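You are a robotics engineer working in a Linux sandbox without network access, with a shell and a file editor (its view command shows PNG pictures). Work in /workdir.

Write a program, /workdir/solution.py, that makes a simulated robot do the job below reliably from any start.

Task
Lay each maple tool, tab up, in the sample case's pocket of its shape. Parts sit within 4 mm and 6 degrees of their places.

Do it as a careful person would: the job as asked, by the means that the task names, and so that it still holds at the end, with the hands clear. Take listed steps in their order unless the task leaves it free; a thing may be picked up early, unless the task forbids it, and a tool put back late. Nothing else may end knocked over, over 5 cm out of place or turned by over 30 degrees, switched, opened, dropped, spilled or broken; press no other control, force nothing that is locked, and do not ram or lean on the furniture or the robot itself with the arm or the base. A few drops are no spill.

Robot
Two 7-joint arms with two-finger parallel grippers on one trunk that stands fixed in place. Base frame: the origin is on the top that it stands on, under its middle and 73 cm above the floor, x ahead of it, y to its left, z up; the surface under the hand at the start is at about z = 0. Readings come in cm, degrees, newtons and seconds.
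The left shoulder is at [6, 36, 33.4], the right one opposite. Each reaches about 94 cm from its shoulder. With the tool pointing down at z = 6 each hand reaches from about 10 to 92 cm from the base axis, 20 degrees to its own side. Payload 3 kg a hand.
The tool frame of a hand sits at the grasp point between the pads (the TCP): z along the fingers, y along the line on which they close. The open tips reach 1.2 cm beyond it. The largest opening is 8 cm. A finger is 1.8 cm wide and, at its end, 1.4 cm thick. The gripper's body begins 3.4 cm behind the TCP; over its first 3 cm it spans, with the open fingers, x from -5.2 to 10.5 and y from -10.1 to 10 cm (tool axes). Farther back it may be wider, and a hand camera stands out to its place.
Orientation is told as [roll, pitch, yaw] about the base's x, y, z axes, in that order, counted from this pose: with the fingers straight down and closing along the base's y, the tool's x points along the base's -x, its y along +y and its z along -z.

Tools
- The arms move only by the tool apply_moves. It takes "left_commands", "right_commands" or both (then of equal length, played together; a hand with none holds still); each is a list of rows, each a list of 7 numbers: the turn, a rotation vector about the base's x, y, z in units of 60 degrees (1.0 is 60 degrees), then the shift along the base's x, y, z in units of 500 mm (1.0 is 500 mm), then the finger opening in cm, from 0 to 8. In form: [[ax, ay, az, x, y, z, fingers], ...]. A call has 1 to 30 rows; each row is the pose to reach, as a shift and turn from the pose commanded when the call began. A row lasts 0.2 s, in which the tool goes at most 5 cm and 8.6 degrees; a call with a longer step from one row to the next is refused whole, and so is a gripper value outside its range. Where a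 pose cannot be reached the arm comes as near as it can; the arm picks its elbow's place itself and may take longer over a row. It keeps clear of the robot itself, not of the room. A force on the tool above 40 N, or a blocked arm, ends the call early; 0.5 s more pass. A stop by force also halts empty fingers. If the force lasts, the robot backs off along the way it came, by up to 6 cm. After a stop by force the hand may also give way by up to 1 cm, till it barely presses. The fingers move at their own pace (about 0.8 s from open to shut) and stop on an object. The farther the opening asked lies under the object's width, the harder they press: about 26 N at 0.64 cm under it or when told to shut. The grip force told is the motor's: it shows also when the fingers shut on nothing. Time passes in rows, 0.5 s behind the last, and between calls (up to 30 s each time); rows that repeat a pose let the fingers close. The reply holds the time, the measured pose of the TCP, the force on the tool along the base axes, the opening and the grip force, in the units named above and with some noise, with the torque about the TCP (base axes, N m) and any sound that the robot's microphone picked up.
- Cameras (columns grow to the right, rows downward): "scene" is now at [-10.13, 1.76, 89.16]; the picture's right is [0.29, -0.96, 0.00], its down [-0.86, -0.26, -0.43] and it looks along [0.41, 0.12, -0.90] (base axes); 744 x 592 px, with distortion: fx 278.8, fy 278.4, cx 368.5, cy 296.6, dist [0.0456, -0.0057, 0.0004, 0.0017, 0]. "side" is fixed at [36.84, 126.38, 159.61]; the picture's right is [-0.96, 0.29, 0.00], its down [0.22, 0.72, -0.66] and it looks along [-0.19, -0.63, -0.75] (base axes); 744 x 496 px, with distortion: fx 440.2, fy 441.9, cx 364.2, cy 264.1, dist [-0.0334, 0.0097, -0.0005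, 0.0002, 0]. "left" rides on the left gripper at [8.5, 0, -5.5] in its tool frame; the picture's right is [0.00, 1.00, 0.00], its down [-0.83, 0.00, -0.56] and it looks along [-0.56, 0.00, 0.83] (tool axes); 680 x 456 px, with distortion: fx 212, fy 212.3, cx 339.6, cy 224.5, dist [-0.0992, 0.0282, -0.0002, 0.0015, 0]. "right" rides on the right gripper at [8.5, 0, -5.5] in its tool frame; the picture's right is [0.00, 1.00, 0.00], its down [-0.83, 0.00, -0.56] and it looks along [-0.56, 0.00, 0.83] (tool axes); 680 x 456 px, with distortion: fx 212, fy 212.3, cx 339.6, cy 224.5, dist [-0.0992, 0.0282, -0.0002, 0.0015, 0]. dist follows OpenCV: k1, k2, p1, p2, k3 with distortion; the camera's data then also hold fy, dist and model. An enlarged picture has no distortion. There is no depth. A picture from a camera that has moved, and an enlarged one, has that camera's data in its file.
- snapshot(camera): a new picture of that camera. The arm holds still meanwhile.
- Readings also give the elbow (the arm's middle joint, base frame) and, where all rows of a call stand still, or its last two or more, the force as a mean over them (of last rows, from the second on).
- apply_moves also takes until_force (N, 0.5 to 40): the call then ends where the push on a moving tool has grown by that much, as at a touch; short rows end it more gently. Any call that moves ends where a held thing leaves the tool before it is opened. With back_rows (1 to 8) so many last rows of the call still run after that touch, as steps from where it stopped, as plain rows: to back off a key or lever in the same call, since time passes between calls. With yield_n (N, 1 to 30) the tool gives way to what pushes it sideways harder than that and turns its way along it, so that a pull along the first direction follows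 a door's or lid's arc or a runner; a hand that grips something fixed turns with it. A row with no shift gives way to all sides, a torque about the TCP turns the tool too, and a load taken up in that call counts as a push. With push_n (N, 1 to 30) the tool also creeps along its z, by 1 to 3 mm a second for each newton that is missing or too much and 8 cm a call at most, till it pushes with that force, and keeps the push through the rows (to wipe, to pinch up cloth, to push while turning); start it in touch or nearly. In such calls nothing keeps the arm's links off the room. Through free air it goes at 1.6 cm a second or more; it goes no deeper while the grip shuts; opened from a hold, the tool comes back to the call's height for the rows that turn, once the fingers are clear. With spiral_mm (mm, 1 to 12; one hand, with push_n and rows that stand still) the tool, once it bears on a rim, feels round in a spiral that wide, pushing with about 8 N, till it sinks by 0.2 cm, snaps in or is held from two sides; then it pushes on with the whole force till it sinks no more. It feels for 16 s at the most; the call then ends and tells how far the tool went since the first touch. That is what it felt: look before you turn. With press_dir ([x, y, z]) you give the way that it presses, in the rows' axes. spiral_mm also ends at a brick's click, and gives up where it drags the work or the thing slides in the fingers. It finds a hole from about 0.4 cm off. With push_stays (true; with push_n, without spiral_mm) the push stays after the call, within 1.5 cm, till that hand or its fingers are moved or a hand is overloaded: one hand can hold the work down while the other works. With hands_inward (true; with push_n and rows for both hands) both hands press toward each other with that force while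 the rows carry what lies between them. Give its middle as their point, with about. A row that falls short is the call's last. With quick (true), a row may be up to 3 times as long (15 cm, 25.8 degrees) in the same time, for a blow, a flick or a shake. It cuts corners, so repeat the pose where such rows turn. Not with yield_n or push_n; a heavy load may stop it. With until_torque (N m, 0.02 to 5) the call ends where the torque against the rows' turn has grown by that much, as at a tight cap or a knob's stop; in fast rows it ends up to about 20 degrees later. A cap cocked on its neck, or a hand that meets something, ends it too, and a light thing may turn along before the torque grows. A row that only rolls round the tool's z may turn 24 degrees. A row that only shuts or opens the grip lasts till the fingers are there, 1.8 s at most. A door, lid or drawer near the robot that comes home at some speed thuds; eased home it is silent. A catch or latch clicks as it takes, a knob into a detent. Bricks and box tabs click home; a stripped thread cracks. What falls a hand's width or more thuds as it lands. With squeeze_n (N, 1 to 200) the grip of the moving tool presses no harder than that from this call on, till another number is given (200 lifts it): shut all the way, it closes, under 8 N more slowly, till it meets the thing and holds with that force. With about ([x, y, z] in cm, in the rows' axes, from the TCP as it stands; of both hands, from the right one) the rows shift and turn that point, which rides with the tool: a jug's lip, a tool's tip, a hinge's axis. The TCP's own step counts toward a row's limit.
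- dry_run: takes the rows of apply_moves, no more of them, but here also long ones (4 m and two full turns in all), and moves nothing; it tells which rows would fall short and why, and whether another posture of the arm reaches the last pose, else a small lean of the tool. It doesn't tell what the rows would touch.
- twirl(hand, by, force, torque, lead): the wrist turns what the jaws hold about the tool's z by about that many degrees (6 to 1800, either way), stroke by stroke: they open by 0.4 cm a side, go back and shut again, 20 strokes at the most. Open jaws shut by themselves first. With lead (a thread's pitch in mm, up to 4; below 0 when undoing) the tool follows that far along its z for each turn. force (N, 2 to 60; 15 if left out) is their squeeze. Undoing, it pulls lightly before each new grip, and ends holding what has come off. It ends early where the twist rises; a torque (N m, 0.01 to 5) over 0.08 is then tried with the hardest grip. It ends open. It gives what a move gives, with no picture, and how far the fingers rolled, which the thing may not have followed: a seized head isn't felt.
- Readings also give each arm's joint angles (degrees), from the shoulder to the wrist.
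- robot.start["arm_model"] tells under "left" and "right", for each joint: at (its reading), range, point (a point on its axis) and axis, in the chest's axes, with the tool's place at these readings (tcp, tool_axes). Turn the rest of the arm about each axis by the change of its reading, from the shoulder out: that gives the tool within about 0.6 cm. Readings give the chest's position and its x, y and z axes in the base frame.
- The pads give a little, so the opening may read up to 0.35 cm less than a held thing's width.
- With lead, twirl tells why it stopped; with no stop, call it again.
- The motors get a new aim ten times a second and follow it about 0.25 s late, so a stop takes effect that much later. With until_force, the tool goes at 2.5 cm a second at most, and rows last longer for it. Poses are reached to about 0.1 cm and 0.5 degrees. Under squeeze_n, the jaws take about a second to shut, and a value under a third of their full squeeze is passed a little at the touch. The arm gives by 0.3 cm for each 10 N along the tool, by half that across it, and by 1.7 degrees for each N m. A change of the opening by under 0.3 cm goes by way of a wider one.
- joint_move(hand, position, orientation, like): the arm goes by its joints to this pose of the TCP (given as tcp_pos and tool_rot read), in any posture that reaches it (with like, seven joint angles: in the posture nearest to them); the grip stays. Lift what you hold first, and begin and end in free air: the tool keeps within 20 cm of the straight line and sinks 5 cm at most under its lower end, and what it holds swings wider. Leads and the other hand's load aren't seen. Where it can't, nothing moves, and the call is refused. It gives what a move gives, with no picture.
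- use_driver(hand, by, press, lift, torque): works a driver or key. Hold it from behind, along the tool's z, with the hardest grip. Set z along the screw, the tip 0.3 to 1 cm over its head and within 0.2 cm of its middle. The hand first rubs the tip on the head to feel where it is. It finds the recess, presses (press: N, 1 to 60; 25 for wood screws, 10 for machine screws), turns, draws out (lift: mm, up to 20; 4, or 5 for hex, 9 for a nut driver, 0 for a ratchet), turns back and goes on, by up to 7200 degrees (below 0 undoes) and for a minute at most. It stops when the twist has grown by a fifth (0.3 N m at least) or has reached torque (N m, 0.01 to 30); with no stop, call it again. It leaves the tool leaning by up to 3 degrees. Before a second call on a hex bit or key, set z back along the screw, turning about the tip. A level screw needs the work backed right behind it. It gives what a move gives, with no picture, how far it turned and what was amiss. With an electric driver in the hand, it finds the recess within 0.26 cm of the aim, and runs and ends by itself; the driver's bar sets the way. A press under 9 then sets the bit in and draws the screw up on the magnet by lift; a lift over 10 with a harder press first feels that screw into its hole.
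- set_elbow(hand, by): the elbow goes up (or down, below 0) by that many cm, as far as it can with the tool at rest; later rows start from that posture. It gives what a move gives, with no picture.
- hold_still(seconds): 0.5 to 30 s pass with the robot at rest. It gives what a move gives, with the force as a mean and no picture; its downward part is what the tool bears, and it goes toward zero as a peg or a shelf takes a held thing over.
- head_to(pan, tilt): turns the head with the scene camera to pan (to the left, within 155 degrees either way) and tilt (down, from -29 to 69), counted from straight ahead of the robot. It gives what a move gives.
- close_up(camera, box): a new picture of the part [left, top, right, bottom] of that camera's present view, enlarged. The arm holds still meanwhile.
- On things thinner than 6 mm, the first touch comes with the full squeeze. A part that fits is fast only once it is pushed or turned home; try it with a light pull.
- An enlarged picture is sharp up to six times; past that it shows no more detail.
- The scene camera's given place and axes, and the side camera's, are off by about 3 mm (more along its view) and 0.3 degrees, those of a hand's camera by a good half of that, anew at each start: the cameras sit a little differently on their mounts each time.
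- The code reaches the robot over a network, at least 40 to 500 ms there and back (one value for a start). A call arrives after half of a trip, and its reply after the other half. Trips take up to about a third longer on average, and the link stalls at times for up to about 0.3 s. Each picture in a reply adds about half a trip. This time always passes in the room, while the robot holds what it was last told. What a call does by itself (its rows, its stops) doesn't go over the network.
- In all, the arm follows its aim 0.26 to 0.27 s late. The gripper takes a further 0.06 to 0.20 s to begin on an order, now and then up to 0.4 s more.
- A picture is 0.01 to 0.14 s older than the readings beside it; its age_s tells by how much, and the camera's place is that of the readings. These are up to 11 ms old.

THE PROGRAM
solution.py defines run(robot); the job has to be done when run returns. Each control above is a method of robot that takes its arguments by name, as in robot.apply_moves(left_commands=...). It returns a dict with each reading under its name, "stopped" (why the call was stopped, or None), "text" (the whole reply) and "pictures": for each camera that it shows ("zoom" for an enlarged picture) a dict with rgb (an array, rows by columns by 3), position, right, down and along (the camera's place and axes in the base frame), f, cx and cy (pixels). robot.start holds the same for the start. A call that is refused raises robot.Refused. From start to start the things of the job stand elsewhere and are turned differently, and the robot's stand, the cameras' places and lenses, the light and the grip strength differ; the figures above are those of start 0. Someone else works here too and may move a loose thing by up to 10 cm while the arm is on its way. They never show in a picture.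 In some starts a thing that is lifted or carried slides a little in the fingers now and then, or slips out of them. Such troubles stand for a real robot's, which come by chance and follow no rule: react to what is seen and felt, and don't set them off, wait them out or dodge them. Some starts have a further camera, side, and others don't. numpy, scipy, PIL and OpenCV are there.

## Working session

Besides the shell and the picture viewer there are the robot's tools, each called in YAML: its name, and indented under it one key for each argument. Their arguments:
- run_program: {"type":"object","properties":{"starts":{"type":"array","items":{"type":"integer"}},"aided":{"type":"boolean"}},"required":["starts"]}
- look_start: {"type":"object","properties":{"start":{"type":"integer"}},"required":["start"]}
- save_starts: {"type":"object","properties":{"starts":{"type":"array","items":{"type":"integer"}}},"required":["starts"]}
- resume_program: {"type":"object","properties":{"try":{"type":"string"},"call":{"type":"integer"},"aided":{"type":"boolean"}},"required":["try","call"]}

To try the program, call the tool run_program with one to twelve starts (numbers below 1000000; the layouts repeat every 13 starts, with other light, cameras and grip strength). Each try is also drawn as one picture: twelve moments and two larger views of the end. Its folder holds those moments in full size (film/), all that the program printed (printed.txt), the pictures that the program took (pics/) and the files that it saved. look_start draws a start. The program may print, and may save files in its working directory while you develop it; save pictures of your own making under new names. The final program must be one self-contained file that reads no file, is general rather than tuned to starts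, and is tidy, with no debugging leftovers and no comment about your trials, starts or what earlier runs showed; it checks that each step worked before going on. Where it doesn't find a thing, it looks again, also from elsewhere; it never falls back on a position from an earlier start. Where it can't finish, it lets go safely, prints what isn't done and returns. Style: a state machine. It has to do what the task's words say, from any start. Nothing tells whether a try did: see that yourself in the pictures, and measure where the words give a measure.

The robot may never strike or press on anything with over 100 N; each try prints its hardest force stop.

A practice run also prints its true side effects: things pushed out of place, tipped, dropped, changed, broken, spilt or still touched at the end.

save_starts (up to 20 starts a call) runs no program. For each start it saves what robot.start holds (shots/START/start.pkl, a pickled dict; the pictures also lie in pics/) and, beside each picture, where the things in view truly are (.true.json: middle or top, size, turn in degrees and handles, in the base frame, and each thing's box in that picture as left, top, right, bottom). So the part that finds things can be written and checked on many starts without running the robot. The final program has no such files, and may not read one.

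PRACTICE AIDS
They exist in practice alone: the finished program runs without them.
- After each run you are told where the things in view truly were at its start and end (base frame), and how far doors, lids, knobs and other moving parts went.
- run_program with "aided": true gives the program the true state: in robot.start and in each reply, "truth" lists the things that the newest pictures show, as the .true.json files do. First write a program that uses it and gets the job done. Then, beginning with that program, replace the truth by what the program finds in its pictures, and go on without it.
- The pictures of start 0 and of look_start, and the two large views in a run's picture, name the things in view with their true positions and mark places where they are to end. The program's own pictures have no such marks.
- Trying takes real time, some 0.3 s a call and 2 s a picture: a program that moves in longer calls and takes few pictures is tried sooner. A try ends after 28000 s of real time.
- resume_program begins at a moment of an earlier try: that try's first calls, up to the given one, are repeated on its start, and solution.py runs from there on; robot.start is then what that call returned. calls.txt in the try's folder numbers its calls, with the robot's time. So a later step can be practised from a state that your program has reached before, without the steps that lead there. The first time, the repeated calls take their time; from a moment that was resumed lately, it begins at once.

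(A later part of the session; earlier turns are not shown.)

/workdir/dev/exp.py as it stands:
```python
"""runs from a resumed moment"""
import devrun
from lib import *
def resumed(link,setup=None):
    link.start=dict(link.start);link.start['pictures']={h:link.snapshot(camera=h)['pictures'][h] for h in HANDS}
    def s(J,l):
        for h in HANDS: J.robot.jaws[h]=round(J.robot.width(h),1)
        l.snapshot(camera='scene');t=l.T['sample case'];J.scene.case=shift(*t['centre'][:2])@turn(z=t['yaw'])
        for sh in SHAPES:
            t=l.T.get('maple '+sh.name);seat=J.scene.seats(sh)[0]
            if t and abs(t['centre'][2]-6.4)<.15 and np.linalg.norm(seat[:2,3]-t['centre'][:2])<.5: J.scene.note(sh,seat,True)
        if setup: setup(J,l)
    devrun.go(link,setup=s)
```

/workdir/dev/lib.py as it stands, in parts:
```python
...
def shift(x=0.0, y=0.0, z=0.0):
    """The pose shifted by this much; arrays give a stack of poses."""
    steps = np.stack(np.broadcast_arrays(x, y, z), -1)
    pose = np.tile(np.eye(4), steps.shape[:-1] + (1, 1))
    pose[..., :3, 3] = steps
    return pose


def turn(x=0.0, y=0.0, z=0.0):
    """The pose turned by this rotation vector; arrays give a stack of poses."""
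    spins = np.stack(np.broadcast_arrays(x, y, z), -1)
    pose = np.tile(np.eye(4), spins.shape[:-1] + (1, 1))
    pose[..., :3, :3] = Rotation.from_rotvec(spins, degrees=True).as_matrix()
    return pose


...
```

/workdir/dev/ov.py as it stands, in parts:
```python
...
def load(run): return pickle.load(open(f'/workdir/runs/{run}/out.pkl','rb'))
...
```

resume_program:
  try: "015_start14"
  call: 559
  aided: true

```text
start 14: the program crashed; ended at 1080 s after 3 calls; force stops 0; side effects: none; picture: runs/020_start14/film.png
truly, at the start (base frame, cm): maple open spanner middle [21.9, -36.5, 1.8], turned 150.0 degrees; maple mallet middle [4.6, 20.1, 1.8], turned -108.0 degrees; maple stubby driver middle [11.6, -50.9, 1.8], turned -120.0 degrees; maple tape measure middle [18.6, 29.6, 1.8], turned 45.0 degrees; maple pliers middle [35.6, -40.7, 1.8], turned -93.0 degrees; maple ring spanner middle [19.5, 16.9, 1.8], turned -31.0 degrees; maple plumb bob middle [35.0, 33.4, 1.8], turned 85.0 degrees; maple dusting brush middle [52.8, -25.3, 1.8], turned -55.0 degrees; maple magnifier middle [36.8, -59.6, 1.8], turned -59.0 degrees; maple clamp middle [14.2, -3.1, 1.8], turned 96.0 degrees; maple try square middle [41.9, 14.9, 1.8], turned -79.0 degrees; maple angle key middle [24.1, -51.1, 1.8], turned -122.0 degrees; maple pocket level middle [59.0, -4.3, 1.8], turned -92.0 degrees; sample case lid middle [51.9, -10.0, 18.5], turned to 102.0 degrees (shut 0.0, open 102.0); sample case middle [32.5, -10.0, 3.2], turned -90.0 degrees; sample case latch middle [18.0, -10.0, 3.7], turned to 125.0 degrees (shut 0.0, open 125.0)
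truly, at the end (base frame, cm): maple open spanner middle [41.8, -1.7, 6.4], turned -90.0 degrees; maple mallet middle [40.9, -19.1, 6.4], turned -91.0 degrees; maple stubby driver middle [37.6, -0.3, 6.4], turned -90.0 degrees; maple tape measure middle [35.6, -10.0, 6.4], turned -90.0 degrees; maple pliers middle [38.7, -35.2, 1.8], turned -81.0 degrees; maple ring spanner middle [33.7, -0.1, 6.4], turned -90.0 degrees; maple plumb bob middle [31.1, -9.7, 6.4], turned -90.0 degrees; maple dusting brush middle [52.8, -25.3, 1.8], turned -55.0 degrees; maple magnifier middle [28.6, 0.9, 6.4], turned -91.0 degrees; maple clamp middle [26.6, -10.5, 6.4], turned -90.0 degrees; maple try square middle [25.6, -20.9, 6.4], turned -90.0 degrees; maple angle key middle [23.8, 0.5, 6.4], turned -90.0 degrees; maple pocket level middle [23.7, -18.7, 6.4], turned -90.0 degrees
truly, parts that move: sample case lid turns from 0 (shut) to 102 (open) degrees: 102 at the start, 102 to 102 on the way, 102 at the end; sample case latch turns from 0 (shut) to 125 (open) degrees: 125 at the start, 125 to 125 on the way, 125 at the end
Traceback (most recent call last):
  File "solution.py", line 3, in run
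    def run(link): exp.resumed(link)
                   ~~~~~~~~~~~^^^^^^
  File "/workdir/dev/exp.py", line 13, in resumed
    devrun.go(link,setup=s)
    ~~~~~~~~~^^^^^^^^^^^^^^
  File "/workdir/dev/devrun.py", line 54, in go
    if setup: setup(J,link)
              ~~~~~^^^^^^^^
  File "/workdir/dev/exp.py", line 8, in s
    l.snapshot(camera='scene');t=l.T['sample case'];J.scene.case=shift(*t['centre'][:2])@turn(z=t['yaw'])
                                 ~~~^^^^^^^^^^^^^^^
KeyError: 'sample case'
```

```bash
cd /workdir/dev && ls ../runs/020_start14/pics; python - <<'E'
s=open('exp.py').read()
s=s.replace("t=l.T['sample case'];J.scene.case=shift(*t['centre'][:2])@turn(z=t['yaw'])","t=l.T['sample case lid'];J.scene.case=shift(t['centre'][0]-19.4,t['centre'][1])@turn(z=-90)")
open('exp.py','w').write(s)
E
python - <<'E'
from ov import *
O=load('019_start14');print([(o['tag'],list(o['truth'])) for o in O[:2]])
E
```

```text
617_scene.json
617_scene.png
618_left.json
618_left.png
619_right.json
619_right.png
620_scene.json
620_scene.png
[('find_case', ['maple open spanner', 'maple mallet', 'maple stubby driver', 'maple tape measure', 'maple pliers', 'maple ring spanner', 'maple plumb bob', 'maple dusting brush', 'maple magnifier', 'maple clamp', 'maple try square', 'maple angle key', 'maple pocket level']), ('find_case', ['maple open spanner', 'maple mallet', 'maple stubby driver', 'maple tape measure', 'maple pliers', 'maple ring spanner', 'maple plumb bob', 'maple dusting brush', 'maple magnifier', 'maple clamp', 'maple try square', 'maple angle key', 'maple pocket level'])]
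```

resume_program:
  try: "015_start14"
  call: 559
  aided: true

```text
start 14: the program crashed; ended at 1080 s after 3 calls; force stops 0; side effects: none; picture: runs/021_start14/film.png
truly, at the start (base frame, cm): maple open spanner middle [21.9, -36.5, 1.8], turned 150.0 degrees; maple mallet middle [4.6, 20.1, 1.8], turned -108.0 degrees; maple stubby driver middle [11.6, -50.9, 1.8], turned -120.0 degrees; maple tape measure middle [18.6, 29.6, 1.8], turned 45.0 degrees; maple pliers middle [35.6, -40.7, 1.8], turned -93.0 degrees; maple ring spanner middle [19.5, 16.9, 1.8], turned -31.0 degrees; maple plumb bob middle [35.0, 33.4, 1.8], turned 85.0 degrees; maple dusting brush middle [52.8, -25.3, 1.8], turned -55.0 degrees; maple magnifier middle [36.8, -59.6, 1.8], turned -59.0 degrees; maple clamp middle [14.2, -3.1, 1.8], turned 96.0 degrees; maple try square middle [41.9, 14.9, 1.8], turned -79.0 degrees; maple angle key middle [24.1, -51.1, 1.8], turned -122.0 degrees; maple pocket level middle [59.0, -4.3, 1.8], turned -92.0 degrees; sample case lid middle [51.9, -10.0, 18.5], turned to 102.0 degrees (shut 0.0, open 102.0); sample case middle [32.5, -10.0, 3.2], turned -90.0 degrees; sample case latch middle [18.0, -10.0, 3.7], turned to 125.0 degrees (shut 0.0, open 125.0)
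truly, at the end (base frame, cm): maple open spanner middle [41.8, -1.7, 6.4], turned -90.0 degrees; maple mallet middle [40.9, -19.1, 6.4], turned -91.0 degrees; maple stubby driver middle [37.6, -0.3, 6.4], turned -90.0 degrees; maple tape measure middle [35.6, -10.0, 6.4], turned -90.0 degrees; maple pliers middle [38.7, -35.2, 1.8], turned -81.0 degrees; maple ring spanner middle [33.7, -0.1, 6.4], turned -90.0 degrees; maple plumb bob middle [31.1, -9.7, 6.4], turned -90.0 degrees; maple dusting brush middle [52.8, -25.3, 1.8], turned -55.0 degrees; maple magnifier middle [28.6, 0.9, 6.4], turned -91.0 degrees; maple clamp middle [26.6, -10.5, 6.4], turned -90.0 degrees; maple try square middle [25.6, -20.9, 6.4], turned -90.0 degrees; maple angle key middle [23.8, 0.5, 6.4], turned -90.0 degrees; maple pocket level middle [23.7, -18.7, 6.4], turned -90.0 degrees
truly, parts that move: sample case lid turns from 0 (shut) to 102 (open) degrees: 102 at the start, 102 to 102 on the way, 102 at the end; sample case latch turns from 0 (shut) to 125 (open) degrees: 125 at the start, 125 to 125 on the way, 125 at the end
Traceback (most recent call last):
  File "solution.py", line 3, in run
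    def run(link): exp.resumed(link)
                   ~~~~~~~~~~~^^^^^^
  File "/workdir/dev/exp.py", line 13, in resumed
    devrun.go(link,setup=s)
    ~~~~~~~~~^^^^^^^^^^^^^^
  File "/workdir/dev/devrun.py", line 54, in go
    if setup: setup(J,link)
              ~~~~~^^^^^^^^
  File "/workdir/dev/exp.py", line 8, in s
    l.snapshot(camera='scene');t=l.T['sample case lid'];J.scene.case=shift(t['centre'][0]-19.4,t['centre'][1])@turn(z=-90)
                                 ~~~^^^^^^^^^^^^^^^^^^^
KeyError: 'sample case lid'
```

```bash
cd /workdir; ls; ls dev src; wc -l src/*.py; cat dev/wrapper.py dev/exp.py dev/devrun.py
```

```text
dev
pics
runs
shots
solution.py
src
src_014
start0
v
dev:
__pycache__
build.py
calib.pkl
calib.py
cam.py
dbg.py
devrun.py
e1.py
ed.py
exp.py
feas.py
g2.py
g3.py
geo.py
h10.py
h11.py
h3.py
h4.py
h5.py
h6.py
h7.py
h8.py
h9.py
hard.py
hard2.py
keep.pkl
kin0.py
lg.py
lib.py
mot.py
outl.py
ov.py
p2.py
prof.py
r.txt
r1.txt
r2.txt
selfc.py
slides.py
spy.py
sum.py
t1.py
t10.py
t11.py
t2.py
t3.py
t4.py
t5.py
t6.py
t7.py
t8.py
t9.py
tabs.py
tbias.py
tcase.py
tfit.py
tleaf.py
tper.py
trec.py
wrapper.py

src:
00_head.py
10_shapes.py
20_arm.py
30_vision.py
40_robot.py
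45_look.py
50_plan.py
55_scene.py
58_observer.py
60_job.py
   118 src/00_head.py
   163 src/10_shapes.py
   308 src/20_arm.py
   384 src/30_vision.py
   158 src/40_robot.py
    28 src/45_look.py
   399 src/50_plan.py
    78 src/55_scene.py
   124 src/58_observer.py
   370 src/60_job.py
  2130 total
import sys; sys.path.insert(0,'/workdir/dev')
import devrun
def run(link): devrun.go(link)
"""runs from a resumed moment"""
import devrun
from lib import *
def resumed(link,setup=None):
    link.start=dict(link.start);link.start['pictures']={h:link.snapshot(camera=h)['pictures'][h] for h in HANDS}
    def s(J,l):
        for h in HANDS: J.robot.jaws[h]=round(J.robot.width(h),1)
        l.snapshot(camera='scene');t=l.T['sample case lid'];J.scene.case=shift(t['centre'][0]-19.4,t['centre'][1])@turn(z=-90)
        for sh in SHAPES:
            t=l.T.get('maple '+sh.name);seat=J.scene.seats(sh)[0]
            if t and abs(t['centre'][2]-6.4)<.15 and np.linalg.norm(seat[:2,3]-t['centre'][:2])<.5: J.scene.note(sh,seat,True)
        if setup: setup(J,l)
    devrun.go(link,setup=s)
"""dev wrapper round the real job: logs truth beside the estimates and keeps the views"""
import pickle,time,traceback,lib
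from lib import *
from spy import Spy
np.set_printoptions(precision=2,suppress=True,linewidth=170)
def tpose(t): return shift(*t['centre'][:2],t['foot_top_z'][0] if t.get('tilt',0)<2 else t['centre'][2]-1.75)@turn(z=t['yaw'])
def err(a,b): d,r=difference(b,a);return np.r_[d,r]
def go(link,keep=True,setup=None):
    link=Spy(link);J=Job(link);R=J.robot;T=link.T;out=[]
    orig=R.view
    def view(camera,picture,boxes):
        v=orig(camera,picture,boxes);v.idx=len(out);v.call=link.n
        pic={k:x for k,x in picture.items() if k!='rgb'};pic['jpg']=cv2.imencode('.png',picture['rgb'])[1] if keep else None
        out.append(dict(tag=J.tag,call=link.n,hand=camera,pic=pic,carrier=v.carrier,mount=v.mount,spheres=v.spheres,truth=dict(T),
            held=J.held,shape=J.transfer and J.transfer.shape.name,case=J.scene.case,leaflet=J.scene.leaflet,tools={s.name:p for s,p in J.scene.tools.items()},fits=[]))
        return v
    R.view=view
    fs=lib.fit_shape
    def fit(views,shape,pose,spread=LYING,*a,**k):
        m=fs(views,shape,pose,spread,*a,**k);t=T.get('maple '+shape.name)
        out[views[-1].idx]['fits'].append((shape.name,pose,m.pose,m.agreement,m.seen))
        if J.tag not in('survey','search','look','examine') or m.good(.45):
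            link.note('fit',shape.name,'view',views[-1].idx,'SINK' if spread is SINKING else 'FREE' if spread is FREE else '',f'ag {m.agreement:.2f} seen {m.seen:.2f} moved',err(m.pose,pose),*(('err',err(m.pose,tpose(t)),'tilt',t.get('tilt')) if t else ()))
        return m
    lib.fit_shape=fit
    fr=lib.fit_rim
    def rim(views,r,pose,*a,**k):
        p,m,g=fr(views,r,pose,*a,**k);link.note('rim',len(r),p[:3,3],round(heading(p),2),'mount',err(m,views[0].mount),round(g,2));return p,m,g
    lib.fit_rim=rim
    mv=R.move
    def move(hand,poses,*a,**k):
        q=ARMS[hand].follow(R.joints(hand),poses)[0][0,-1] if len(poses)>5 else None
        mv(hand,poses,*a,**k)
        if q is not None: link.note('drift',(R.joints(hand)-q).round(1),'elbow',np.linalg.norm(np.diff(ARMS[hand].frames([q,R.joints(hand)])[:,4,:3,3],axis=0)).round(1))
    R.move=move
    def wrap(obj,name):
        f=getattr(obj,name)
        def g(*a,**k):
            old=J.tag;J.tag=name;t0=time.process_time();tr=J.transfer
            if name!='look': link.note('STATE',name,tr.shape.name if tr else '')
            try: r=f(*a,**k)
            except Setback as e: link.note('SETBACK',name,e);raise
            finally:
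                if name=='look': J.tag=old
            if J.transfer is not tr and J.transfer:
                tr=J.transfer;link.note('PLAN',tr.shape.name,tr.hand,'w',round(tr.grasp.width,1),'gcost',round(tr.grasp.cost,1),'slant',round(180-slant(tr.grasp.pose)),'to',tr.target[:3,3],tr.posture.round(),'level' if tr.path is not None else 'JOINTS','cpu',round(time.process_time()-t0,1))
            if name=='look': link.note('missing',[s.name for s in J.scene.missing],'puzzles',[p.round(1) for p in J.scene.puzzles])
            return r
        g.__name__=name;setattr(obj,name,g)
    J.tag=''
    for n in STATES:
        if hasattr(J,n): wrap(J,n)
    wrap(J.observer,'look')
    if setup: setup(J,link)
    try: J.run()
    except Exception: traceback.print_exc(file=link.f);link.f.flush();print(traceback.format_exc())
    link.note('cpu',time.process_time())
    pickle.dump(out,open('out.pkl','wb'))
STATES='clear_view find_case calibrate survey search choose approach grasp carry seat set_down release recover inspect retire report examine take_back let_go right drag'.split()
```

```bash
cd /workdir; cat src/60_job.py
```

```text
# ---------------------------------------------------------------- the job

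TOUCH, BUMP, PRESS = 3.0, 6.0, 8.0
MOST_ATTEMPTS, MOST_LOOKS, MOST_SETBACKS = 10, 30, 50


class Job:
    """A state machine: each state is a method that gives the next one."""

    def __init__(self, link):
        self.robot, self.scene = Robot(link), Scene()
        self.observer = Observer(self.robot, self.scene)
        self.calibrated = False
        self.transfer = None
        self.held = None  # the tool's pose in the hand
        self.failed = {shape: [] for shape in SHAPES}
        self.attempts = {shape: 0 for shape in SHAPES}
        self.setbacks = self.looks = self.inspections = 0

    def run(self):
        state = self.clear_view
        while state is not None:
            try:
                state = state()
            except Setback as setback:
                print(f"{state.__name__}: {setback}")
                self.setbacks += 1
                state = self.recover if self.setbacks < MOST_SETBACKS + 5 else self.report

    # ---- helpers

    def travel(self, hand, joints, carried=None):
        """Take an arm to a posture, with the other one out of its way and well over whatever lies about."""
        robot = self.robot
        if joints is not PARKED:
            self.park(other(hand))
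        carried = hand_spheres(robot.jaws[hand]) if carried is None else carried
        centres, radii = ARMS[hand].spheres([robot.joints(hand), joints], carried)
        lowest = (centres[..., 2] - radii)[:, -len(carried):].min()
        robot.travel(hand, joints, self.scene.boxes() + self.scene.litter(lowest - 0.5), carried)

    def park(self, *hands):
        for hand in hands:
            if apart(self.robot.tcp(hand), ARMS[hand].tcp(PARKED))[0] > 3:
                self.travel(hand, PARKED)

    def visit(self, hands, points, distances, slants, earlier=(), weights=None):
        """Take one of the hands to where its camera sees these points. Gives that hand, or None."""
        weights = np.ones(len(points)) if weights is None else weights
        for _ in range(3):
            found = weights.any() and self.observer.viewpoint(hands, points, weights, distances, slants, earlier)
            if found:
                with suppress(NoWay):
                    self.travel(*found)
                    return found[0]
        return None

    def lose(self, shape, point):
        self.scene.lose(shape, point)
        self.looks = 0

    def planner(self, shape):
        return Planner(self.scene, shape, self.failed[shape], self.robot.rng)

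    def gripping(self):
        return self.held is not None and self.robot.width(self.transfer.hand) > 0.35

    def measure_held(self, least_slide=np.inf, guesses=()):
        """Look how the tool sits in the fingers, as expected or at one of the guesses. Tells whether it was made out.

        A smaller slide than the one given is taken for none."""
        hand, shape = self.transfer.hand, self.transfer.shape
        tcp = self.robot.tcp(hand)
        pose = tcp @ self.held
        view = self.observer.tool_close_up(hand, shape, pose)
        slid = fit_shape([view], shape, pose, SINKING, WIDE_REACHES).pose
        starts = [slid if apart(slid, pose)[0] > least_slide else pose, *guesses]
        match = max((fit_shape([view], shape, start) for start in starts), key=lambda match: match.score)
        found = match.good(seen=0.1, agreement=0.6)
        if found:
            self.held = inverse(tcp) @ match.pose
        return found

    def take_hold(self, entry):
        """Shut the fingers, which stand at this pose, on the tool. Tells whether they hold it."""
        robot, hand, grasp = self.robot, self.transfer.hand, self.transfer.grasp
        robot.set_jaws(hand, 0)
        self.held = inverse(robot.tcp(hand)) @ entry @ inverse(grasp.pose)
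        stages = between(grasp.pose, grasp.entry, int(apart(grasp.pose, grasp.entry)[1] / 8))
        askew = [entry @ inverse(stage) for stage in stages]
        excess = (robot.width(hand) - grasp.width) / (0.35 + 0.1 * grasp.width)
        return excess > -1 and (self.measure_held(guesses=askew) and bool(askew) or excess < 1)

    def lower(self, goal, force=TOUCH):
        """Lower the held tool to a pose, or until it touches. Gives the height of its underside."""
        hand = self.transfer.hand
        self.robot.glide(hand, [raised(goal, -0.4) @ inverse(self.held)], stride=0.2, until_force=force)
        if not self.gripping():
            raise Setback(f"the {self.transfer.shape.name} has left the fingers")
        return (self.robot.tcp(hand) @ self.held)[2, 3]

    # ---- states: getting to know the table

    def clear_view(self):
        """Take both hands up and aside, over anything that may stand on the table."""
        robot = self.robot
        unknown = [Box(np.eye(4), *span) for span in (
            ([25, -80, 0], [90, 80, 33]), ([70, -300, 0], [90, 300, 200]), ([-20, -90, 0], [80, 90, 8]))]
        for hand in HANDS:
            x, _, z = robot.tcp(hand)[:3, 3]
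            lifted = raised(robot.tcp(hand), max(38 - z, 0))
            robot.glide(hand, [lifted, nudged(lifted, [min(48 - x, 0), 0, 0])])
        for hand in sorted(HANDS, key=lambda hand: ARMS[hand].mirror * robot.tcp(hand)[1, 3]):
            robot.travel(hand, PARKED, unknown, hand_spheres(robot.jaws[hand]))
        return self.find_case

    def find_case(self):
        for pan, tilt in ((0, 62), (25, 55), (-25, 55), (0, 45)):
            self.robot.call("head_to", pan=pan, tilt=tilt)
            view = self.robot.snapshot("scene", [])
            if self.observer.locate_case(view):
                self.observer.locate_leaflet(view)
                return self.calibrate
        print("The sample case was not found.")
        return self.report

    def calibrate(self):
        """Look at the pockets from several sides, to learn where exactly the case and the hands' cameras are."""
        robot, scene, views = self.robot, self.scene, {hand: [] for hand in HANDS}
        points = place(scene.case, POCKET_RIMS[::25, :3]) + 0.1 * UP
        for hand in HANDS:
            while len(views[hand]) < 4 and self.visit([hand], points, (13, 24), (0, 40), views[hand]):
                views[hand].append(robot.snapshot(hand, scene.furniture()))
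            if not views[hand]:
                raise Setback(f"the {hand} hand cannot look into the case")
        on_table, spread = shift(z=-scene.case[2, 3]) @ scene.case, ROUGH * [1, 1, 0.1, 1, 1, 1]
        fits = [fit_rim(views[hand], POCKET_RIMS, on_table, spread, 2 * MOUNT_SPREAD, WIDE_REACHES) for hand in HANDS]
        if min(agreement for _, _, agreement in fits) < CASE_AGREEMENT:
            raise Setback("the hands' cameras do not see the case where the head's camera does")
        scene.put_case(between(fits[0][0], fits[1][0], 2)[0])
        for hand in HANDS:
            robot.mounts[hand] = fit_rim(views[hand], POCKET_RIMS, scene.case, FIXED, 2 * MOUNT_SPREAD, WIDE_REACHES)[1]
        self.park(*HANDS)
        close = self.observer.case_close_up(robot.snapshot("scene", []), scene.case)
        robot.mounts["scene"] = fit_rim([close], POCKET_RIMS, scene.case, FIXED, 4 * MOUNT_SPREAD, WIDE_REACHES)[1]
        self.calibrated = True
        return self.survey

    def survey(self):
        """Look over the table from the head."""
        scene = self.scene
        self.park(*HANDS)
        view = self.robot.snapshot("scene", [])
        case, _, agreement = fit_rim([self.observer.case_close_up(view, scene.case)], POCKET_RIMS, scene.case)
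        if agreement < CASE_AGREEMENT or apart(case, scene.case)[0] > 0.3:
            self.calibrated = False
            raise Setback("the case has moved")
        self.observer.locate_leaflet(view)
        self.observer.look("scene")
        return self.choose

    def search(self):
        """Look with a hand where a missing tool may be."""
        scene = self.scene
        spots = scene.spots()
        weights = scene.curiosity * np.all([box.distance(spots) > 0.2 for box in scene.boxes()], 0)
        hand = self.visit(HANDS, spots[weights > 0], (18, 38), (0, 50), weights=weights[weights > 0])
        if hand is None:
            scene.curiosity[:] = 1
            return self.survey
        self.observer.look(hand)
        return self.choose

    def examine(self):
        """Look from several sides at wood that could not be made out."""
        observer, point, views = self.observer, self.scene.puzzles.pop(), []
        points = block(point + 2 * UP, (3, 3, 1))
        for count in range(1, 6):
            hand = self.visit(HANDS, points, (14, 28), (10, 55), views)
            if hand is None:
                break
            views.append(observer.spot_close_up(hand, self.robot.lens(hand), point))
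            patch = observer.patch_near(views[-1], point, 6)
            if patch is None and count == 1:
                break
            if patch is not None and count > 1 and observer.identify_flat(views, patch):
                break
            if count > 2 and observer.identify_stray(views, point):
                break
        return self.choose

    # ---- states: moving a tool

    def choose(self):
        """Find what is missing, then take the next tool for which there is a way."""
        scene, self.transfer = self.scene, None
        if self.setbacks >= MOST_SETBACKS:
            return self.retire
        if scene.missing and self.looks < MOST_LOOKS:
            self.looks += 1
            return self.examine if scene.puzzles else self.search
        for shape in SHAPES:
            if shape in scene.tools and shape not in scene.seated and self.attempts[shape] < MOST_ATTEMPTS:
                self.transfer = self.planner(shape).plan()
                if self.transfer:
                    self.attempts[shape] += 1
                    return self.approach
        return self.inspect

    def approach(self):
        """Bring the open hand over the tool, and look where exactly the tool is."""
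        scene, transfer = self.scene, self.transfer
        hand, shape, expected = transfer.hand, transfer.shape, scene.tools[transfer.shape]
        self.robot.set_jaws(hand, transfer.grasp.opening)
        self.travel(hand, transfer.posture)
        match = fit_shape([self.observer.tool_close_up(hand, shape, expected)], shape, expected)
        distance, angle = apart(match.pose, expected)
        if not match.good(seen=0.2, agreement=0.65 if slant(expected) < 1 else 0.45) or distance > 1.2:
            print(f"The {shape.name} is not where it was.")
            self.lose(shape, expected[:3, 3])
            self.observer.look(hand)
            return self.choose
        scene.note(shape, match.pose)
        return self.grasp if distance < 0.6 and angle < 6 else self.choose

    def grasp(self):
        robot, scene, transfer = self.robot, self.scene, self.transfer
        hand, shape, grasp = transfer.hand, transfer.shape, transfer.grasp
        standoff, entry = scene.tools[shape] @ [grasp.standoff, grasp.entry]
        onward = [] if transfer.path is None else [*transfer.path[1::2], transfer.target @ grasp.pose]
        robot.rehearse(hand, [standoff, entry, standoff, *onward])
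        robot.move(hand, between(standoff, entry, 5)[1:2])
        robot.glide(hand, [entry], stride=0.5, until_force=BUMP)
        if apart(robot.tcp(hand), entry)[0] > 0.45 or not self.take_hold(entry):
            self.held = None
            robot.set_jaws(hand, grasp.opening)
            self.lose(shape, entry[:3, 3])
            robot.move(hand, [standoff], stride=1.2)
            raise Setback(f"the fingers did not get hold of the {shape.name}")
        del scene.tools[shape]
        robot.move(hand, [standoff], stride=1.2)
        if apart(inverse(self.held), grasp.pose)[1] < 8:
            return self.carry
        transfer.grasp = replace(grasp, pose=inverse(self.held), width=robot.width(hand))
        return self.take_back

    def carry(self):
        """Take the tool over its target: level if that can be, else by the joints."""
        robot, transfer = self.robot, self.transfer
        hand, space = transfer.hand, robot.space(transfer.hand, self.scene.boxes())
        for _ in range(12):
            joints, path = robot.joints(hand), transfer.path
            if path is None or space.room_along(joints, path, transfer.load).min() < -0.4:
                if not any(transfer.find_path(space, joints, room, robot.rng) for room in sorted(HEADROOMS[:2] * 3)):
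                    break
            robot.move(hand, transfer.path[:18])
            transfer.path = transfer.path[18:]
            if not len(transfer.path):
                return self.seat if transfer.to_pocket else self.set_down
        self.travel(hand, transfer.ends[0], transfer.load)
        return self.seat if transfer.to_pocket else self.set_down

    def seat(self):
        """Lower the tool into its pocket; where it meets the foam instead, line it up anew."""
        robot, hand, seat = self.robot, self.transfer.hand, self.transfer.target
        self.measure_held(least_slide=0.27)
        robot.glide(hand, [raised(seat, POCKET_DEPTH + 0.8) @ inverse(self.held)], stride=0.7, until_force=TOUCH)
        for retry, offset in enumerate(((0, 0), (0, 0), (0.15, 0), (-0.15, 0), (0, 0.15), (0, -0.15))):
            if not (self.gripping() and self.measure_held(least_slide=0 if retry else 0.27)):
                raise Setback(f"the {self.transfer.shape.name} does not sit in the fingers as it should")
            goal = seat @ shift(*offset)
            robot.settle(hand, raised(goal, POCKET_DEPTH + 0.5) @ inverse(self.held), self.held[:3, 3])
            height = self.lower(goal)
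            if POCKET_FLOOR + 0.3 < height < FOAM_TOP - 0.3:
                height = self.lower(goal, PRESS)
            if height < POCKET_FLOOR + 0.45:
                return self.release
            robot.move(hand, [raised(goal, POCKET_DEPTH + 0.7) @ inverse(self.held)])
        raise Setback(f"the {self.transfer.shape.name} does not go into its pocket")

    def set_down(self):
        self.lower(self.transfer.target)
        return self.release

    def release(self):
        """Let go, rise, and look how the tool lies."""
        robot, scene, transfer = self.robot, self.scene, self.transfer
        hand, shape, target, self.held = transfer.hand, transfer.shape, transfer.target, None
        robot.set_jaws(hand, transfer.grasp.width + RELEASE_PLAY)
        scene.tools[shape] = target
        robot.move(hand, [raised(robot.tcp(hand), hover_height(target))], stride=1.2)
        view = self.observer.tool_close_up(hand, shape, target)
        if transfer.to_pocket:
            if self.observer.confirm_seated([view], shape):
                print(f"The {shape.name} is in its pocket.")
                return self.choose
        else:
            match = fit_shape([view], shape, target)
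            if match.good(seen=0.2):
                scene.note(shape, match.pose)
                return self.choose
        self.lose(shape, target[:3, 3])
        scene.puzzles.append(target[:3, 3])
        return self.choose

    # ---- states: after a setback

    def recover(self):
        if self.transfer is None:
            return self.retire if self.setbacks >= MOST_SETBACKS else self.survey if self.calibrated else self.clear_view
        self.failed[self.transfer.shape].append(self.transfer)
        return self.take_back if self.gripping() and self.transfer.to_pocket else self.let_go

    def take_back(self):
        """Return the tool to the table, to take it anew from there."""
        transfer = self.transfer = replace(self.transfer, target=np.eye(4))
        robot, hand = self.robot, transfer.hand
        pose = robot.tcp(hand) @ self.held
        if self.scene.over_case(pose[:3, 3]):
            robot.move(hand, [raised(robot.tcp(hand), max(CARRY_HEIGHT - pose[2, 3], 0))], stride=1.2)
        back = self.planner(transfer.shape).way_back(transfer, robot.joints(hand))
        self.transfer = back or transfer
        return self.carry if back else self.let_go

    def let_go(self):
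        """Put down what the hand may still hold right where it is, free the hand and look round."""
        robot, hand, shape = self.robot, self.transfer.hand, self.transfer.shape
        if self.gripping():
            pose = robot.tcp(hand) @ self.held
            robot.glide(hand, [raised(robot.tcp(hand), -pose[2, 3] - 0.4)], stride=0.4, until_force=TOUCH)
        if robot.jaws[hand] == 0:
            robot.set_jaws(hand, self.transfer.grasp.width + PICK_PLAY)
            self.lose(shape, robot.tcp(hand)[:3, 3])
        self.transfer = self.held = None
        rise = [robot.tcp(hand), raised(robot.tcp(hand), STANDOFF)]
        room = robot.space(hand, self.scene.boxes()).room_along(robot.joints(hand), rise, hand_spheres(robot.jaws[hand]))
        if room[1] > min(room[0], 0):
            robot.glide(hand, rise[1:], stride=1.2, until_force=BUMP)
        self.observer.look(hand)
        return self.survey

    # ---- states: ending

    def inspect(self):
        """See that every tool still lies in its pocket, and go back for any that does not."""
        scene, observer = self.scene, self.observer
        self.park(*HANDS)
        self.inspections += 1
        self.failed = {shape: [] for shape in SHAPES}
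        view = observer.case_close_up(self.robot.snapshot("scene", []), scene.case)
        for shape in [shape for shape in SHAPES if shape in scene.seated]:
            if not observer.confirm_seated([view], shape):
                scene.puzzles.append(scene.tools[shape][:3, 3])
                self.lose(shape, scene.puzzles[-1])
        done = len(scene.seated) == len(SHAPES)
        return self.report if done or self.inspections > 3 else self.choose

    def retire(self):
        self.park(*HANDS)
        return self.report

    def report(self):
        left = [shape.name for shape in SHAPES if shape not in self.scene.seated]
        print(f"Not in the case: {', '.join(left)}." if left else "All tools are in their pockets.")


def run(robot):
    Job(robot).run()
```

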